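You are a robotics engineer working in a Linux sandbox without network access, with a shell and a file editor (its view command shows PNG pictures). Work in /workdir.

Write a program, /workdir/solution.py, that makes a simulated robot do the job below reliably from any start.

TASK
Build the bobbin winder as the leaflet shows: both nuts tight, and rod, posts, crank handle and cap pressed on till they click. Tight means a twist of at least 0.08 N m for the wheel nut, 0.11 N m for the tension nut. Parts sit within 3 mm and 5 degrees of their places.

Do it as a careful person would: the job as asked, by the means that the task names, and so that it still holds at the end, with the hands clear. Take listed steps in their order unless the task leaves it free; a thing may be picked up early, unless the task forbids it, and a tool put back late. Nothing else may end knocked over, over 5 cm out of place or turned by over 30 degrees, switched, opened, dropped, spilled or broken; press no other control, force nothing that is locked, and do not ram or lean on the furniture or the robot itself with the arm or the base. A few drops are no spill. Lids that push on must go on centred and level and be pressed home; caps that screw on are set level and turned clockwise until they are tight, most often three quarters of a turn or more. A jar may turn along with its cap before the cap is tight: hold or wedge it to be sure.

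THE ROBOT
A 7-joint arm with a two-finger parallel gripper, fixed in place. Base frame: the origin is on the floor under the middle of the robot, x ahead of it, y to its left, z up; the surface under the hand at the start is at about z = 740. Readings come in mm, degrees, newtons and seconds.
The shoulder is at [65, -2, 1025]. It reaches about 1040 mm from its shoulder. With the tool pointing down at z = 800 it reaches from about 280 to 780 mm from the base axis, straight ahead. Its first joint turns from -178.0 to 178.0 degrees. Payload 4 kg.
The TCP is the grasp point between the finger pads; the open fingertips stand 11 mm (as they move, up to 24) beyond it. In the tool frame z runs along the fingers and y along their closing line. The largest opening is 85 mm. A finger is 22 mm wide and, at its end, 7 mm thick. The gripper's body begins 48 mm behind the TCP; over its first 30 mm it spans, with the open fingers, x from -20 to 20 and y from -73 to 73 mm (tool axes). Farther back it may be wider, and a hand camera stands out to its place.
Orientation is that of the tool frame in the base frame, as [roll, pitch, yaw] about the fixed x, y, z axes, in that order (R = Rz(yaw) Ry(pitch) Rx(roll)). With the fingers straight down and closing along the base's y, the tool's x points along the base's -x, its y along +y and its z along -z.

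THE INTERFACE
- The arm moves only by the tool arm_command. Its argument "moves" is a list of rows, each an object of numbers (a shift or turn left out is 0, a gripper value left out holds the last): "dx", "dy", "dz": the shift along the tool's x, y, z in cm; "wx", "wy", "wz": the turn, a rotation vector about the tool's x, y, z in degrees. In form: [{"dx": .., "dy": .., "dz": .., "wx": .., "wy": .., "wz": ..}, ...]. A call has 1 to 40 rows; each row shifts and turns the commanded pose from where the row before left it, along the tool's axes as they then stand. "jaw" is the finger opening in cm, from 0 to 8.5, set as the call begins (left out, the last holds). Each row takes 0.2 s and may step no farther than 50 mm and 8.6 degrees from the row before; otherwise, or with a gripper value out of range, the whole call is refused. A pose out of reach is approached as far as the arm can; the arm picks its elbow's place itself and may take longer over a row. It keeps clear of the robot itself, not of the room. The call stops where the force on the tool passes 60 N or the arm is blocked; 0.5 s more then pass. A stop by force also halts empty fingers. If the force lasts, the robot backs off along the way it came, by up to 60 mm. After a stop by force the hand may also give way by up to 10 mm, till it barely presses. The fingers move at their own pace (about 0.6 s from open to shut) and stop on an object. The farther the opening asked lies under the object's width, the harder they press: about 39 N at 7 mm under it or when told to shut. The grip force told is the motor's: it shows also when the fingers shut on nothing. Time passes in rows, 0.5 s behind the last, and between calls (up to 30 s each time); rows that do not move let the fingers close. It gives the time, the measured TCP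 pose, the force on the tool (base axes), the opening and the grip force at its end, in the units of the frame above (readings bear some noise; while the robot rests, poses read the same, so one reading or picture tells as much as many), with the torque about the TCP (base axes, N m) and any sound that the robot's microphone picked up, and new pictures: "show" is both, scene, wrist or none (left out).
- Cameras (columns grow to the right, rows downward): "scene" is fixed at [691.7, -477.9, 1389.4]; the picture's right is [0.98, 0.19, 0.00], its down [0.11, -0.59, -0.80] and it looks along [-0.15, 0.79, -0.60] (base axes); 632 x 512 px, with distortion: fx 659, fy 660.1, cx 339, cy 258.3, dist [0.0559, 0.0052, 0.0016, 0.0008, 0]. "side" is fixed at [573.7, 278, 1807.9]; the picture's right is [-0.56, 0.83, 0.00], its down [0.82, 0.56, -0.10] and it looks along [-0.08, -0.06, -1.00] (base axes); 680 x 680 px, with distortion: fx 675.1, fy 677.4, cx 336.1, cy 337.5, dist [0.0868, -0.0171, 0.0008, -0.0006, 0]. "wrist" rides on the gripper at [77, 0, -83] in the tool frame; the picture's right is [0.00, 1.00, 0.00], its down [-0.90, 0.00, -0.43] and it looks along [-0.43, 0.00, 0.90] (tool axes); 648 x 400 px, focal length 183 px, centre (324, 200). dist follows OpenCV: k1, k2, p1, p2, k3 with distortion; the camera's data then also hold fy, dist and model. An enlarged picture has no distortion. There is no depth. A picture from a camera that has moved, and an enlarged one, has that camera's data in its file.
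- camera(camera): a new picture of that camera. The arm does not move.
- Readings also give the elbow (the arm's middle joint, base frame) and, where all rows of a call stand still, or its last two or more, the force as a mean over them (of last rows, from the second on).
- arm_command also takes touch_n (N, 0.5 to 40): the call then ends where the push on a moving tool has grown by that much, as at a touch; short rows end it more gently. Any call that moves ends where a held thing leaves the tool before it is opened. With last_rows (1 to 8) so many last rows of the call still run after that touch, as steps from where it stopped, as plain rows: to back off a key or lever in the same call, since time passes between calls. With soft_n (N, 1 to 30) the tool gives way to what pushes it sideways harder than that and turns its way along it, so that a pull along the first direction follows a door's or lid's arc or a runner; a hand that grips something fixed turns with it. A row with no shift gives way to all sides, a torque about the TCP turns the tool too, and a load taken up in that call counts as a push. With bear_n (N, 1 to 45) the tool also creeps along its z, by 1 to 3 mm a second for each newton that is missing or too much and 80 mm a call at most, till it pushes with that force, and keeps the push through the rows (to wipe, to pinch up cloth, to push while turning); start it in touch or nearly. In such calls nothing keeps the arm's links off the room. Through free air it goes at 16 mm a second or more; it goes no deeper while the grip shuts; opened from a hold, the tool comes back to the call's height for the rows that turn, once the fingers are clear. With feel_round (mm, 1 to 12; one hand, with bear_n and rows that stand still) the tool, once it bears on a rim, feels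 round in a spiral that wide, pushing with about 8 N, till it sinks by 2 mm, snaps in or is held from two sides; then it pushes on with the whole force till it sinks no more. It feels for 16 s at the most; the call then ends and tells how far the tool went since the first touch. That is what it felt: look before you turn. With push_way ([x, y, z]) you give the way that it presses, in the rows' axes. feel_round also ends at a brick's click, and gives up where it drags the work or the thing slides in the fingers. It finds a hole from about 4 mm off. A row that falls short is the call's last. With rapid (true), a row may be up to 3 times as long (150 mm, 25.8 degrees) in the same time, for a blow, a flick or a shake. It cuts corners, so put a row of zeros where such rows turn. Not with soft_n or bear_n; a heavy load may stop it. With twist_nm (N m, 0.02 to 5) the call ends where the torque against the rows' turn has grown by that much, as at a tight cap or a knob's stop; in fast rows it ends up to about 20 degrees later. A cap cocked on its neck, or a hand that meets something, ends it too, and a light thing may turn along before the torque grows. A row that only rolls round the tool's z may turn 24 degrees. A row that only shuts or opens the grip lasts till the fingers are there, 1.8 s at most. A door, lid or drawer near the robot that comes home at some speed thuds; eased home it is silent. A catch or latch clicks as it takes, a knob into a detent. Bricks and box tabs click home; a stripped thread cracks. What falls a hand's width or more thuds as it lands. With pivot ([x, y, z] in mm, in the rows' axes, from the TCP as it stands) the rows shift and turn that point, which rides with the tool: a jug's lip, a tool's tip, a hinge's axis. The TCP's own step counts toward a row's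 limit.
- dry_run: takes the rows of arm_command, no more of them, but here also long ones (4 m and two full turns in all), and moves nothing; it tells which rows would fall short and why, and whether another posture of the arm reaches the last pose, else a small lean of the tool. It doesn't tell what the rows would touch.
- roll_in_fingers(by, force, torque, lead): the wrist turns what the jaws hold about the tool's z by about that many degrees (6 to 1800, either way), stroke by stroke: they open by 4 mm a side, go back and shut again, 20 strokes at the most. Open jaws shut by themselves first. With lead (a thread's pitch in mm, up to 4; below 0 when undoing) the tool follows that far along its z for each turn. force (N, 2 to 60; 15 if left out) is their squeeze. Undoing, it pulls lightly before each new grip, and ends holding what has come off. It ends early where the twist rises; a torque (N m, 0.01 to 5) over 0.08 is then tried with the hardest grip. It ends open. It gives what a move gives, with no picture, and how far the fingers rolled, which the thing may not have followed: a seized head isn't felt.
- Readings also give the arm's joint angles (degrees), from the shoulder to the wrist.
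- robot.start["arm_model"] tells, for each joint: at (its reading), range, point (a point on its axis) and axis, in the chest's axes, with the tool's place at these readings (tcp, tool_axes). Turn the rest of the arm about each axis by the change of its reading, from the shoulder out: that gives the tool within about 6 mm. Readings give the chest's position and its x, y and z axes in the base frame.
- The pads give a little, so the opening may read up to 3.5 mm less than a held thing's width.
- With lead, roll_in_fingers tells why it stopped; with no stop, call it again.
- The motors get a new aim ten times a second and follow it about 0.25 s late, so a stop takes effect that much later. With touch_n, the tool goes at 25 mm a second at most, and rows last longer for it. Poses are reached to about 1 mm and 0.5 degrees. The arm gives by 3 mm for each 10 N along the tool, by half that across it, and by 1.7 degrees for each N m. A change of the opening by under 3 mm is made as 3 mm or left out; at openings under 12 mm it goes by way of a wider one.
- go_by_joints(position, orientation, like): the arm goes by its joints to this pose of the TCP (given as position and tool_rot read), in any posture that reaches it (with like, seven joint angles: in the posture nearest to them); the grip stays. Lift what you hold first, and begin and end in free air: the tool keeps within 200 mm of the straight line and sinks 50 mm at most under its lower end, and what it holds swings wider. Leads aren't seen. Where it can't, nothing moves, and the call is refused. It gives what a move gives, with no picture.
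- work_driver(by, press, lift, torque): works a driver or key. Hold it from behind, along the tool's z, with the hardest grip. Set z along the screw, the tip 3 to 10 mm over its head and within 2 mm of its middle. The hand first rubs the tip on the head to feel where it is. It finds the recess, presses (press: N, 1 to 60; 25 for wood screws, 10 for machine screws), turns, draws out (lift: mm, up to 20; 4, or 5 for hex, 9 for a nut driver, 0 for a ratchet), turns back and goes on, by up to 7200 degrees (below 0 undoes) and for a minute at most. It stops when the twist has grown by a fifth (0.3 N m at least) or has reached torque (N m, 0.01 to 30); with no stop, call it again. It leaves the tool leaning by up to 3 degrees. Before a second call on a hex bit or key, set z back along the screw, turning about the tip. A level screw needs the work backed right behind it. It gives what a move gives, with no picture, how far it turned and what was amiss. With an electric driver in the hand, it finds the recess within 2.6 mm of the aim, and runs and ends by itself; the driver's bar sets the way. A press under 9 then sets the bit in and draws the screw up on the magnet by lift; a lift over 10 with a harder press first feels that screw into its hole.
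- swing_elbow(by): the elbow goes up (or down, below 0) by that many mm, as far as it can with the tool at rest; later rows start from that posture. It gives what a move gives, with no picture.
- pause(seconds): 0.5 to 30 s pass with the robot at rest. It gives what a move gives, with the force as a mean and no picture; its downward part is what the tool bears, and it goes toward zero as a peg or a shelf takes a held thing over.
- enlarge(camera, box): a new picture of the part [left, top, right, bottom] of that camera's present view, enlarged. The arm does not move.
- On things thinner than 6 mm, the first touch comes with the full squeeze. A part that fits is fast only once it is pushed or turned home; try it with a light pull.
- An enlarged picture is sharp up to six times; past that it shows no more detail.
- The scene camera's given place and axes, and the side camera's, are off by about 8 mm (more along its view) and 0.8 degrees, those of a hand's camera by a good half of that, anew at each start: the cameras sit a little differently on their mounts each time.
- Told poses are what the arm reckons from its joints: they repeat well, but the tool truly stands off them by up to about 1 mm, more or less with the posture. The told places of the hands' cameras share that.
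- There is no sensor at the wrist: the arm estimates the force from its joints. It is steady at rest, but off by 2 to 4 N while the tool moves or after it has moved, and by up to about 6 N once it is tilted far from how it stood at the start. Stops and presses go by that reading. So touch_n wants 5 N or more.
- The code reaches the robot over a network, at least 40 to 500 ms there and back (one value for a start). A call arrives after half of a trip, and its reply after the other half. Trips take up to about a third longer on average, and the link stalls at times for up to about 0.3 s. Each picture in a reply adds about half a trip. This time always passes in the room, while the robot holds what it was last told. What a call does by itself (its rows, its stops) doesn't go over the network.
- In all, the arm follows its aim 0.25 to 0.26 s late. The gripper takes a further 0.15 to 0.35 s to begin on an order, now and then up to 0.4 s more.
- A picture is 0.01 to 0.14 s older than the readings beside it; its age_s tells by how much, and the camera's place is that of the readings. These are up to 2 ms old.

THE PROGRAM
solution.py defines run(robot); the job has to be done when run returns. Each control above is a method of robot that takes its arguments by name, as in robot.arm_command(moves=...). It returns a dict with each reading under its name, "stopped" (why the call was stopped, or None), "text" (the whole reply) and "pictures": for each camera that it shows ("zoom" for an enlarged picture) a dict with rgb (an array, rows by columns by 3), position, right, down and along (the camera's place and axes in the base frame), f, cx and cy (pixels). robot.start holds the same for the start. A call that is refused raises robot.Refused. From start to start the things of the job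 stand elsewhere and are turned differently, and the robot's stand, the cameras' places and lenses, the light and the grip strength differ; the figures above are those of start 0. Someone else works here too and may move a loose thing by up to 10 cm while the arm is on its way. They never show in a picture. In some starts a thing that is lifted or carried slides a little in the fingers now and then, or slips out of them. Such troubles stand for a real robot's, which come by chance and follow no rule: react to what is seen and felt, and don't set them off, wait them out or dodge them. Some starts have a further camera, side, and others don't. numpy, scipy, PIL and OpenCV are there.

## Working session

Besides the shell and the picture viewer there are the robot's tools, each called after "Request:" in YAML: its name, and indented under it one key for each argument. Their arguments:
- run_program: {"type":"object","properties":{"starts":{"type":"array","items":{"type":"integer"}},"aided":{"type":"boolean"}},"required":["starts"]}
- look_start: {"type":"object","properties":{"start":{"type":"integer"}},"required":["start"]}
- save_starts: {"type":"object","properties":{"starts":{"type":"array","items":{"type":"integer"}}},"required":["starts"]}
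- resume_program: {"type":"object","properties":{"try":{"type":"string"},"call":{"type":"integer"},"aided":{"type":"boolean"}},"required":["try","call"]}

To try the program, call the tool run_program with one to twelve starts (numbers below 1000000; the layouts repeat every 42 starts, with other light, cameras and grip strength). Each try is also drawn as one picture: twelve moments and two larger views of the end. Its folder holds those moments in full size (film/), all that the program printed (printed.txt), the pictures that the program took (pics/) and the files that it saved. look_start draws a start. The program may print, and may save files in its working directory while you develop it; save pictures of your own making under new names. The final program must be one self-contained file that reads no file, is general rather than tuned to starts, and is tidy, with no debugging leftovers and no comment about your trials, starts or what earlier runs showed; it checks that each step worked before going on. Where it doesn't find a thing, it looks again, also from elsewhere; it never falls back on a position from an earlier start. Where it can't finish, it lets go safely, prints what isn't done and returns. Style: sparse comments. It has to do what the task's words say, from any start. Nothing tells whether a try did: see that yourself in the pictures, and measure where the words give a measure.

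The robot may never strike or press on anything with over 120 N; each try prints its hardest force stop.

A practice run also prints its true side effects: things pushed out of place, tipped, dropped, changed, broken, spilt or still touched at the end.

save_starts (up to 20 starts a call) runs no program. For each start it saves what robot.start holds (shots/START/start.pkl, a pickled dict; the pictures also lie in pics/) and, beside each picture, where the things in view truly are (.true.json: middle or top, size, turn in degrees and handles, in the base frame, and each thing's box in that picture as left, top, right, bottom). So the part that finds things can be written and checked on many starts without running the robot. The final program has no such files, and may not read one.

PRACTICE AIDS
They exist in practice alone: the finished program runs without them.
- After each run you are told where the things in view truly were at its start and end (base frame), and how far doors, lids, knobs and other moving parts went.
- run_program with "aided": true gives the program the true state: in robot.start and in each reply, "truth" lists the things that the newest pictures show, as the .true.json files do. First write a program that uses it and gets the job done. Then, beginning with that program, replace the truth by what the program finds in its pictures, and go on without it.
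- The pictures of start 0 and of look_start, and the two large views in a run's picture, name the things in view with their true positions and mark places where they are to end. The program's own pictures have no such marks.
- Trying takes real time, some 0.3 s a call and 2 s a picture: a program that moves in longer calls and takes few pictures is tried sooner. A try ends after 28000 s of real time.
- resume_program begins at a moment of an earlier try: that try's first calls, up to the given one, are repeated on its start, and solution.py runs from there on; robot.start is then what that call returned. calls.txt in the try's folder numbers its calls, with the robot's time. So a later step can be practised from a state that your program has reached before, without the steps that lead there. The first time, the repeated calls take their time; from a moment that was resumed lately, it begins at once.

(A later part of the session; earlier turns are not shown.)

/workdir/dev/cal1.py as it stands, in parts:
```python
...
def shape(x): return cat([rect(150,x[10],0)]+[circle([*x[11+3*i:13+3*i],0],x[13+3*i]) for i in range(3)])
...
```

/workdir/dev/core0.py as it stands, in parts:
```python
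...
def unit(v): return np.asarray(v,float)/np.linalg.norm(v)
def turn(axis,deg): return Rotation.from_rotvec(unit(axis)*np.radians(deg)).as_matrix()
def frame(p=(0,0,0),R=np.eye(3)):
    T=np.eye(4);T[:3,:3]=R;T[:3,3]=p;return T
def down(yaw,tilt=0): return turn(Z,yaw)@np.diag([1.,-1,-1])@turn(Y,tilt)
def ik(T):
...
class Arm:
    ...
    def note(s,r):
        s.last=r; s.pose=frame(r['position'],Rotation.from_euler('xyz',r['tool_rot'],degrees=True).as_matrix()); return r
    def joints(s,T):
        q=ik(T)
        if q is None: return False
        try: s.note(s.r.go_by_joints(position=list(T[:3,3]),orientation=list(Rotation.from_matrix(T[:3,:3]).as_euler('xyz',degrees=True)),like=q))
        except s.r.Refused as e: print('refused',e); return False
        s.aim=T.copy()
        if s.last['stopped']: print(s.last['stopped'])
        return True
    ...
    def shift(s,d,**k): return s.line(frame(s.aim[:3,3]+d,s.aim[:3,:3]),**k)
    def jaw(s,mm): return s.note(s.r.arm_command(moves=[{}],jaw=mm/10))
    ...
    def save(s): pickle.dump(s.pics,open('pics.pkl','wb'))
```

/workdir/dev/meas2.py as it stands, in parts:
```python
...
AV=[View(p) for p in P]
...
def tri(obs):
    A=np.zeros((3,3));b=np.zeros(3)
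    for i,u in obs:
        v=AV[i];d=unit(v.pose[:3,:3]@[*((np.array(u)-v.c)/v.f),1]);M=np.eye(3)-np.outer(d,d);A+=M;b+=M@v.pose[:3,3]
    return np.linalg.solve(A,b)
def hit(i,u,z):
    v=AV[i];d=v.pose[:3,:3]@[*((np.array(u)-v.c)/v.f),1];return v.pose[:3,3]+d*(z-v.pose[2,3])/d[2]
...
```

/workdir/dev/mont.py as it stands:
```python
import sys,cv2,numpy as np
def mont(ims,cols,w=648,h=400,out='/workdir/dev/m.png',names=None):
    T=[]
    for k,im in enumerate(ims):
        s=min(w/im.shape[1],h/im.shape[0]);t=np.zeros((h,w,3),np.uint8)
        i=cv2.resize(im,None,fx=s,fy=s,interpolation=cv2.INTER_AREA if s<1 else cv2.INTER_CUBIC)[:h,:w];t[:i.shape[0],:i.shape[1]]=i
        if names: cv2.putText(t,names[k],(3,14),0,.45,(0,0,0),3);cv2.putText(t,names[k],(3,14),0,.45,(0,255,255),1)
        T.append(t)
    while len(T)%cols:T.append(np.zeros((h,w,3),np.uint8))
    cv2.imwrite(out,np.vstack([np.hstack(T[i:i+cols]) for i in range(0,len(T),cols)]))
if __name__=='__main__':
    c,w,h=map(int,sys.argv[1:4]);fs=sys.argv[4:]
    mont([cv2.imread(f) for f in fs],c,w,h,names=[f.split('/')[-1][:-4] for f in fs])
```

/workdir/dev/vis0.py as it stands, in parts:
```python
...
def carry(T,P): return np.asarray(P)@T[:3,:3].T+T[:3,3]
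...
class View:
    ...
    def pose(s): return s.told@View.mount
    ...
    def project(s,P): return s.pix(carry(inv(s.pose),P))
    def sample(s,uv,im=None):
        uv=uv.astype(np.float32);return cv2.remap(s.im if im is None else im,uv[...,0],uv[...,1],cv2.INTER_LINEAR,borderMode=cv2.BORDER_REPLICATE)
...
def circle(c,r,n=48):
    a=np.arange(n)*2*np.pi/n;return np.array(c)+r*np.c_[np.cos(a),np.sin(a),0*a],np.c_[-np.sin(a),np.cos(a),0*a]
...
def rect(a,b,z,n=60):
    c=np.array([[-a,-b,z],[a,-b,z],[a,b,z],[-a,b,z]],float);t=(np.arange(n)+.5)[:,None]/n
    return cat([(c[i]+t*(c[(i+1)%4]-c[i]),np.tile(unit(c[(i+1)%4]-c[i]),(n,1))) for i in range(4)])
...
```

View /workdir/dev/m.png

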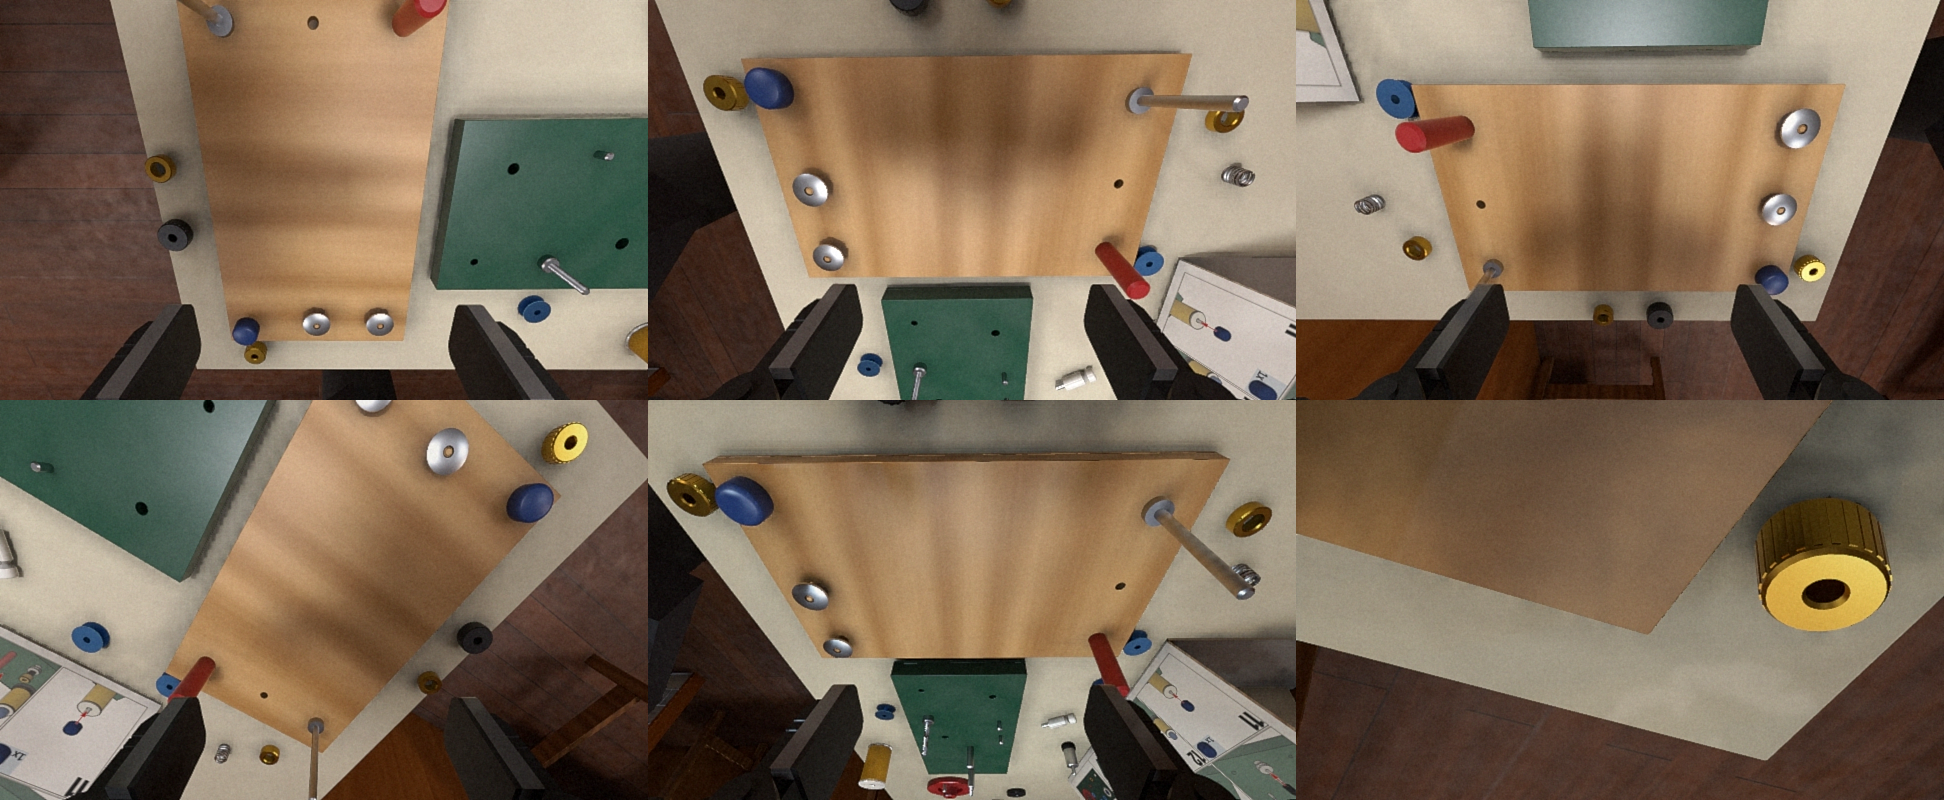

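```bash
cd /workdir/dev && cat > meas3.py <<'EOF'
from meas2 import *
c=np.array([hit(61,(u-648,v),756.4) for u,v in((742,59),(1191,54),(1130,277),(809,276))]);print(c,c.mean(0))
def m(x,v):
    a,b=cat([rect(x[4],x[5],0),circle([x[6],x[7],0],x[8])]);M=inv(v.pose)@frame(x[:3],turn(Z,x[3]));return carry(M,a),b@M[:3,:3].T
x,r,w=fit(m,[*c.mean(0),-45,80,135,0,113,3.3],AV[60:65],[10,10,6,4,2,2]);print(x,r,w)
K=frame(x[:3],turn(Z,x[3]))
print(carry(inv(K),[[454.56,493.96,814.28],[372.54,575.83,840.34],[290.6,329.53,767.88],[250,371,766]]))
print('table',carry(inv(K),hit(62,(1816-1296,320),740.4)))
cap=tri([(61,(769-648,88)),(62,(1772-1296,280)),(63,(530,103)),(64,(744-648,100))]);print(cap)
from PIL import Image
ims=[]
for i in (61,63,64,115,118,119):
    v=AV[i];e=v.pose[:3,3]-cap;a=unit(np.cross(Z,e));b=unit(np.cross(e,a));g=np.arange(-20,20,.1)
    ims.append(np.clip(v.sample(v.project(cap+g[None,:,None]*a-g[:,None,None]*b),v.rgb)[:,:,::-1]*1.5,0,255).astype('uint8'));print(np.degrees(np.arccos(unit(e)[2])))
mont(ims[:3]+[cv2.imread('../runs/006_start0/film/'+sorted(__import__('os').listdir('../runs/006_start0/film'))[-1])],4,400,400)
# leaflet from scene + side
s=pickle.load(open('../shots/2/start.pkl','rb'))
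def ray(p,u):
    K=np.array([[p['f'],0,p['cx']],[0,p['fy'],p['cy']],[0,0,1]]);n=cv2.undistortPoints(np.float32([[u]]),K,np.array(p['dist']))[0,0]
    return p['position'],unit(p['right']*n[0]+p['down']*n[1]+p['along'])
def tr(*R):
    A=sum(np.eye(3)-np.outer(d,d) for o,d in R);return np.linalg.solve(A,sum((np.eye(3)-np.outer(d,d))@o for o,d in R))
sd=lambda x,y:ray(s['pictures']['side'],((x-1000)*1.36,y*1.36));sc=lambda x,y:ray(s['pictures']['scene'],(x-640,y))
gz=lambda r,z=740:r[0]+r[1]*(z-r[0][2])/r[1][2]
Rz=turn(Z,45)
tl=tr(sd(1161,6),sc(733,84))
print('leaf',Rz@tl,Rz@gz(sd(1166,146)),Rz@gz(sd(1353,161)),Rz@gz(sd(1382,21),tl[2]))
print('table',[Rz@gz(sd(*u)) for u in((1093,71),(1447,97),(1457,347),(1038,309))])
EOF
python3 meas3.py
```

```text
[[170.29 409.95 756.4 ]
 [373.09 614.88 756.4 ]
 [495.83 494.97 756.4 ]
 [289.45 291.08 756.4 ]] [332.17 452.72 756.4 ]
[332.9  454.25 756.64 -44.72  84.81 137.83   0.01 113.92   3.28] 0.20120239042201524 0.3869473911131682
[[  58.51  113.81   57.64]
 [ -57.38  114.28   83.7 ]
 [  57.69 -118.39   11.24]
 [  -0.34 -117.49    9.36]]
table [-134.46 -203.16  -16.24]
[193.48 409.43 763.14]
32.8398350646568
31.229891564925854
41.26637400594354
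10.006881768366114
52.60076840443848
26.68787274013048
leaf [  32.43  935.13 1013.58] [ 21.44 804.64 740.  ] [449.37 810.07 740.  ] [ 447.68  948.52 1013.58]
table [array([-183.14,  989.11,  740.  ]), array([ 660.65, 1002.  ,  740.  ]), array([666.73, 410.67, 740.  ]), array([-175.23,  399.8 ,  740.  ])]
```

View /workdir/dev/m.png

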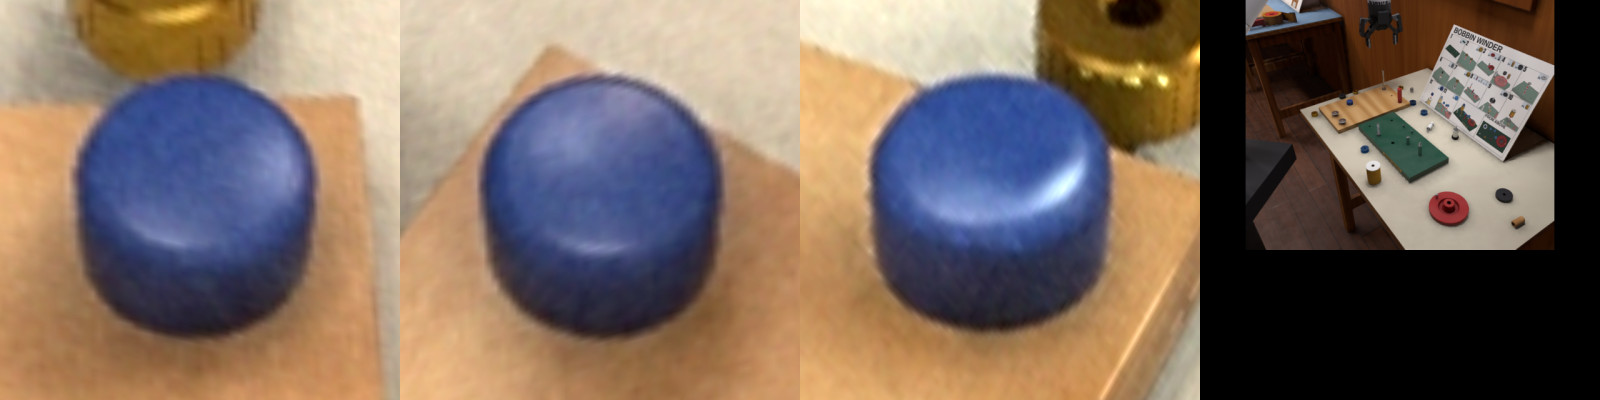

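```bash
cd /workdir && cat > solution.py <<'EOF'
import sys; sys.path.insert(0,'/workdir/dev')
from vis0 import *
from mont import mont
def run(robot):
    a=Arm(robot);sc=robot.start['pictures']['scene'];S=View(sc)
    c=np.array([520,60,980.]);e=unit(sc['position']-c);side=unit(np.cross(Z,e));dn=np.cross(side,e);dn*=-np.sign(dn[2])
    ims=[]
    for R,ws in ((np.column_stack([-e,np.cross(dn,-e),dn]),(85,40,16)),(np.column_stack([side,np.cross(dn,side),dn]),(16,))):
        T=frame(c+dn*80,R)
        a.note(robot.go_by_joints(position=list(T[:3,3]),orientation=list(Rotation.from_matrix(R).as_euler('xyz',degrees=True))))
        for w in ws:
            a.jaw(w);u=S.project(c)
            v=View(robot.enlarge(camera='scene',box=[int(u[0]-150),max(0,int(u[1]-122)),int(u[0]+150),int(u[1]+122)])['pictures']['zoom'])
            g=np.arange(-120,120,.5);h=np.arange(-200,40,.5)
            im=np.clip(np.sqrt(v.sample(v.project(T[:3,3]+g[None,:,None]*side+h[:,None,None]*dn),v.rgb)[:,:,::-1]/255)*300,0,255).astype('uint8').copy()
            for k in range(0,480,40):
                im[k,::4]=(0,255,255);im[::4,k]=(0,255,255);cv2.putText(im,str(k//2-200),(0,k+10),0,.35,(255,255,255));cv2.putText(im,str(k//2-120),(k,476),0,.35,(255,255,255))
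            ims.append(im)
    mont(ims,4,480,480)
EOF
```

```text
(no output)
```

Request:
run_program:
  starts: [0]
  aided: true

```text
start 0: the program ran to its end; ended at 12 s after 10 calls; force stops 0; side effects: none; picture: runs/007_start0/film.png
truly, at the start (base frame, mm): winder base middle [506.0, 265.0, 775.0], turned -44.0 degrees; brass collar middle [433.0, 618.0, 745.0], turned -44.0 degrees; brass collar middle [261.0, 555.0, 745.0], turned -46.0 degrees; drive wheel middle [676.0, 40.0, 753.0], turned 147.0 degrees; tyred spindle middle [672.0, 332.0, 764.0], turned -86.0 degrees; tension disc middle [250.0, 371.0, 766.0], turned -45.0 degrees; tension disc middle [291.0, 330.0, 766.0], turned -45.0 degrees; tension spring middle [480.0, 605.0, 748.0], turned 87.0 degrees; spool seat middle [815.0, 108.0, 744.0], turned 121.0 degrees; large spool middle [465.0, 104.0, 769.0], turned 38.0 degrees; metal bobbin middle [552.0, 455.0, 745.0], turned -151.0 degrees; metal bobbin middle [401.0, 223.0, 745.0], turned 117.0 degrees; metal bobbin middle [501.0, 513.0, 745.0], turned -55.0 degrees; wheel nut middle [221.0, 514.0, 746.0], turned 57.0 degrees; crank handle middle [843.0, 28.0, 748.0], turned 40.0 degrees; tension nut middle [167.0, 379.0, 746.0], turned -67.0 degrees
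truly, at the end (base frame, mm): winder base middle [506.0, 265.0, 775.0], turned -44.0 degrees; brass collar middle [433.0, 618.0, 745.0], turned -44.0 degrees; brass collar middle [261.0, 555.0, 745.0], turned -46.0 degrees; drive wheel middle [676.0, 40.0, 753.0], turned 147.0 degrees; tyred spindle middle [672.0, 332.0, 764.0], turned -86.0 degrees; tension disc middle [250.0, 371.0, 766.0], turned -45.0 degrees; tension disc middle [291.0, 330.0, 766.0], turned -45.0 degrees; tension spring middle [480.0, 605.0, 748.0], turned 87.0 degrees; spool seat middle [815.0, 108.0, 744.0], turned 121.0 degrees; large spool middle [465.0, 104.0, 769.0], turned 38.0 degrees; metal bobbin middle [552.0, 455.0, 745.0], turned -151.0 degrees; metal bobbin middle [401.0, 223.0, 745.0], turned 117.0 degrees; metal bobbin middle [501.0, 513.0, 745.0], turned -55.0 degrees; wheel nut middle [221.0, 514.0, 746.0], turned 57.0 degrees; crank handle middle [843.0, 28.0, 748.0], turned 40.0 degrees; tension nut middle [167.0, 379.0, 746.0], turned -67.0 degrees
```

View /workdir/dev/m.png

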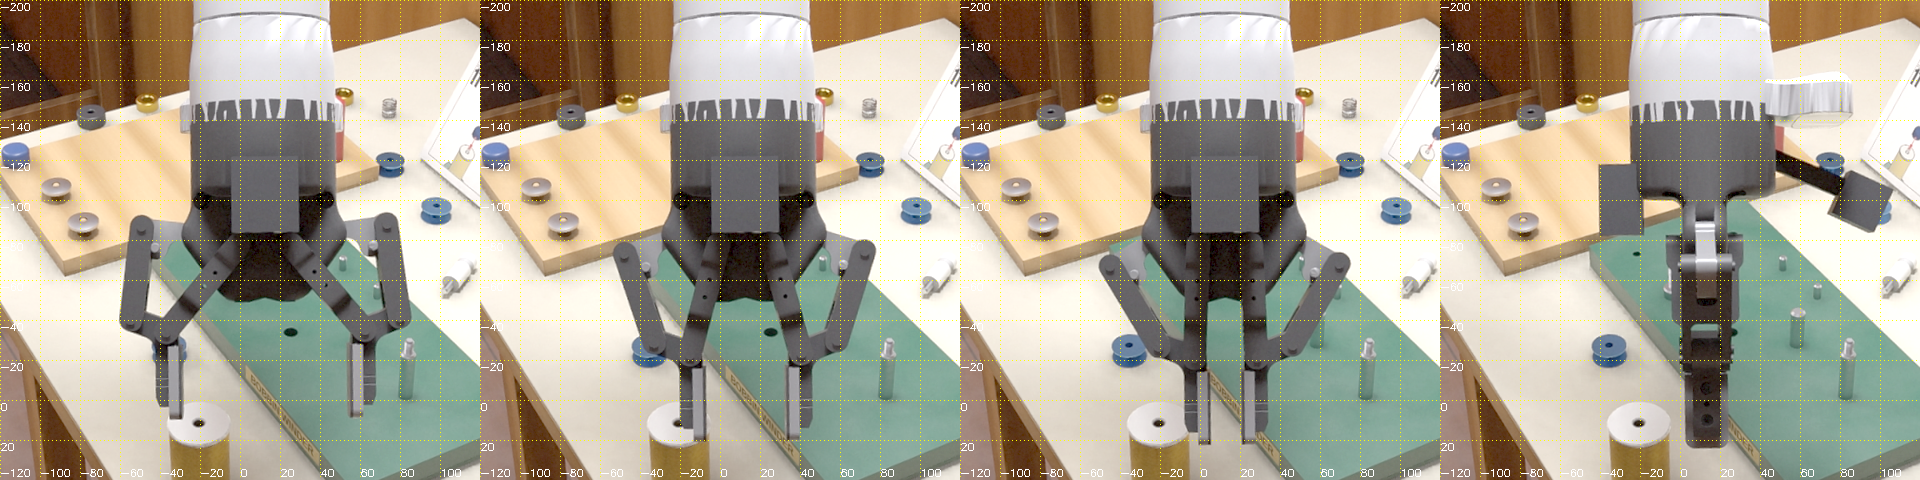

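```bash
cd /workdir && cat > src/10_geometry.py <<'EOF'
"""Builds the bobbin winder of the leaflet. Lengths are in mm, angles in degrees."""
import itertools

import cv2
import numpy as np
from scipy import ndimage
from scipy.spatial.transform import Rotation

X, Y, Z = np.eye(3)
norm = np.linalg.norm


class Setback(Exception):
    """A step went wrong and may be tried again."""


# ---------------------------------------------------------------- geometry

def unit(v):
    v = np.asarray(v, float)
    return v / (norm(v, axis=-1, keepdims=True) + 1e-12)


def angle(a, b):
    return np.degrees(np.arccos(np.clip((unit(a) * unit(b)).sum(-1), -1, 1)))


def wrap(degrees):
    return (degrees + 180) % 360 - 180


def bearing(v):
    return np.degrees(np.arctan2(v[1], v[0]))


def turn(axis, degrees):
    return Rotation.from_rotvec(np.radians(degrees)[..., None] * unit(axis)).as_matrix()


def swing(a, b):
    """The least rotation that takes direction a to direction b."""
    return turn(np.cross(a, b) + 1e-9 * X, angle(a, b))


def frame(place=(0, 0, 0), rotation=np.eye(3)):
    pose = np.zeros(np.broadcast_shapes(np.shape(place)[:-1], rotation.shape[:-2]) + (4, 4))
    pose[..., :3, :3], pose[..., :3, 3], pose[..., 3, 3] = rotation, place, 1
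    return pose


def inv(pose):
    return frame(-pose[:3, :3].T @ pose[:3, 3], pose[:3, :3].T)


def carry(pose, points):
    return np.asarray(points) @ pose[:3, :3].T + pose[:3, 3]


def shifted(pose, by):
    return frame(by) @ pose


def twist(x):
    return frame(x[:3], Rotation.from_rotvec(np.radians(x[3:6])).as_matrix())


def about(point, rotation):
    return frame(point - rotation @ point, rotation)


def grid(*axes):
    return np.stack(np.meshgrid(*axes, indexing="ij"), -1).reshape(-1, len(axes)).astype(float)


def span(reach, step):
    return np.arange(-round(reach / step), round(reach / step) + 1) * step


class Solid:
    """A box, or a cylinder along its z."""

    def __init__(self, pose, half, is_round=False):
        self.pose, self.half, self.is_round = pose, np.asarray(half, float), is_round
        self.back = inv(pose)

    def distance(self, points):
        x, y, z = np.abs(carry(self.back, points)).T
        if self.is_round:
            x, y = np.hypot(x, y), y - 1e3
        x, y, z = x - self.half[0], y - self.half[1], z - self.half[2]
        outside = np.sqrt(np.maximum(x, 0) ** 2 + np.maximum(y, 0) ** 2 + np.maximum(z, 0) ** 2)
        return outside + np.minimum(np.maximum(np.maximum(x, y), z), 0)

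    def hides(self, eye, points, grow=0.0):
        start = carry(self.back, eye)
        way = carry(self.back, points) - start + 1e-9
        half = self.half + grow
        a, b = (-half - start) / way, (half - start) / way
        enter, leave = np.minimum(a, b).max(1), np.maximum(a, b).min(1)
        if self.is_round:
            square = (way[:, :2] ** 2).sum(1)
            middle = -(way[:, :2] @ start[:2]) / square
            root = np.sqrt(np.maximum(middle ** 2 - (start[:2] @ start[:2] - half[0] ** 2) / square, 0))
            enter, leave = np.maximum(enter, middle - root), np.minimum(leave, middle + root)
        return (enter < leave) & (enter < 1) & (leave > 0)


def hidden(solids, eye, points, grow=0.0):
    mask = np.zeros(len(points), bool)
    for solid in solids:
        mask |= solid.hides(eye, points, grow)
    return mask
EOF
cat > solution.py <<'EOF'
import sys; sys.path.insert(0,'/workdir/dev')
from vis0 import *
def run(robot):
    a=Arm(robot);p=robot.start['pictures']['scene']
    c=p['position']+p['along']*(740-p['position'][2])/p['along'][2];az=np.degrees(np.arctan2(c[1],c[0]));out=unit([c[0],c[1],0])
    a.shift([0,0,1110-a.aim[2,3]])
    for rel,da in ((150,-8),(-150,8)):
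        o=turn(Z,da)@out
        R=turn(np.cross(o,Z),12)@down(az+da+rel)
        T=frame(o*460+Z*1170,R);t=a.last['t'];print(ik(T),a.joints(T),a.last['t']-t)
        a.pics.append(robot.camera(camera='wrist')['pictures']['wrist'])
    t=a.last['t'];a.joints(T);print('null',a.last['t']-t)
    a.save()
EOF
```

```text
(no output)
```

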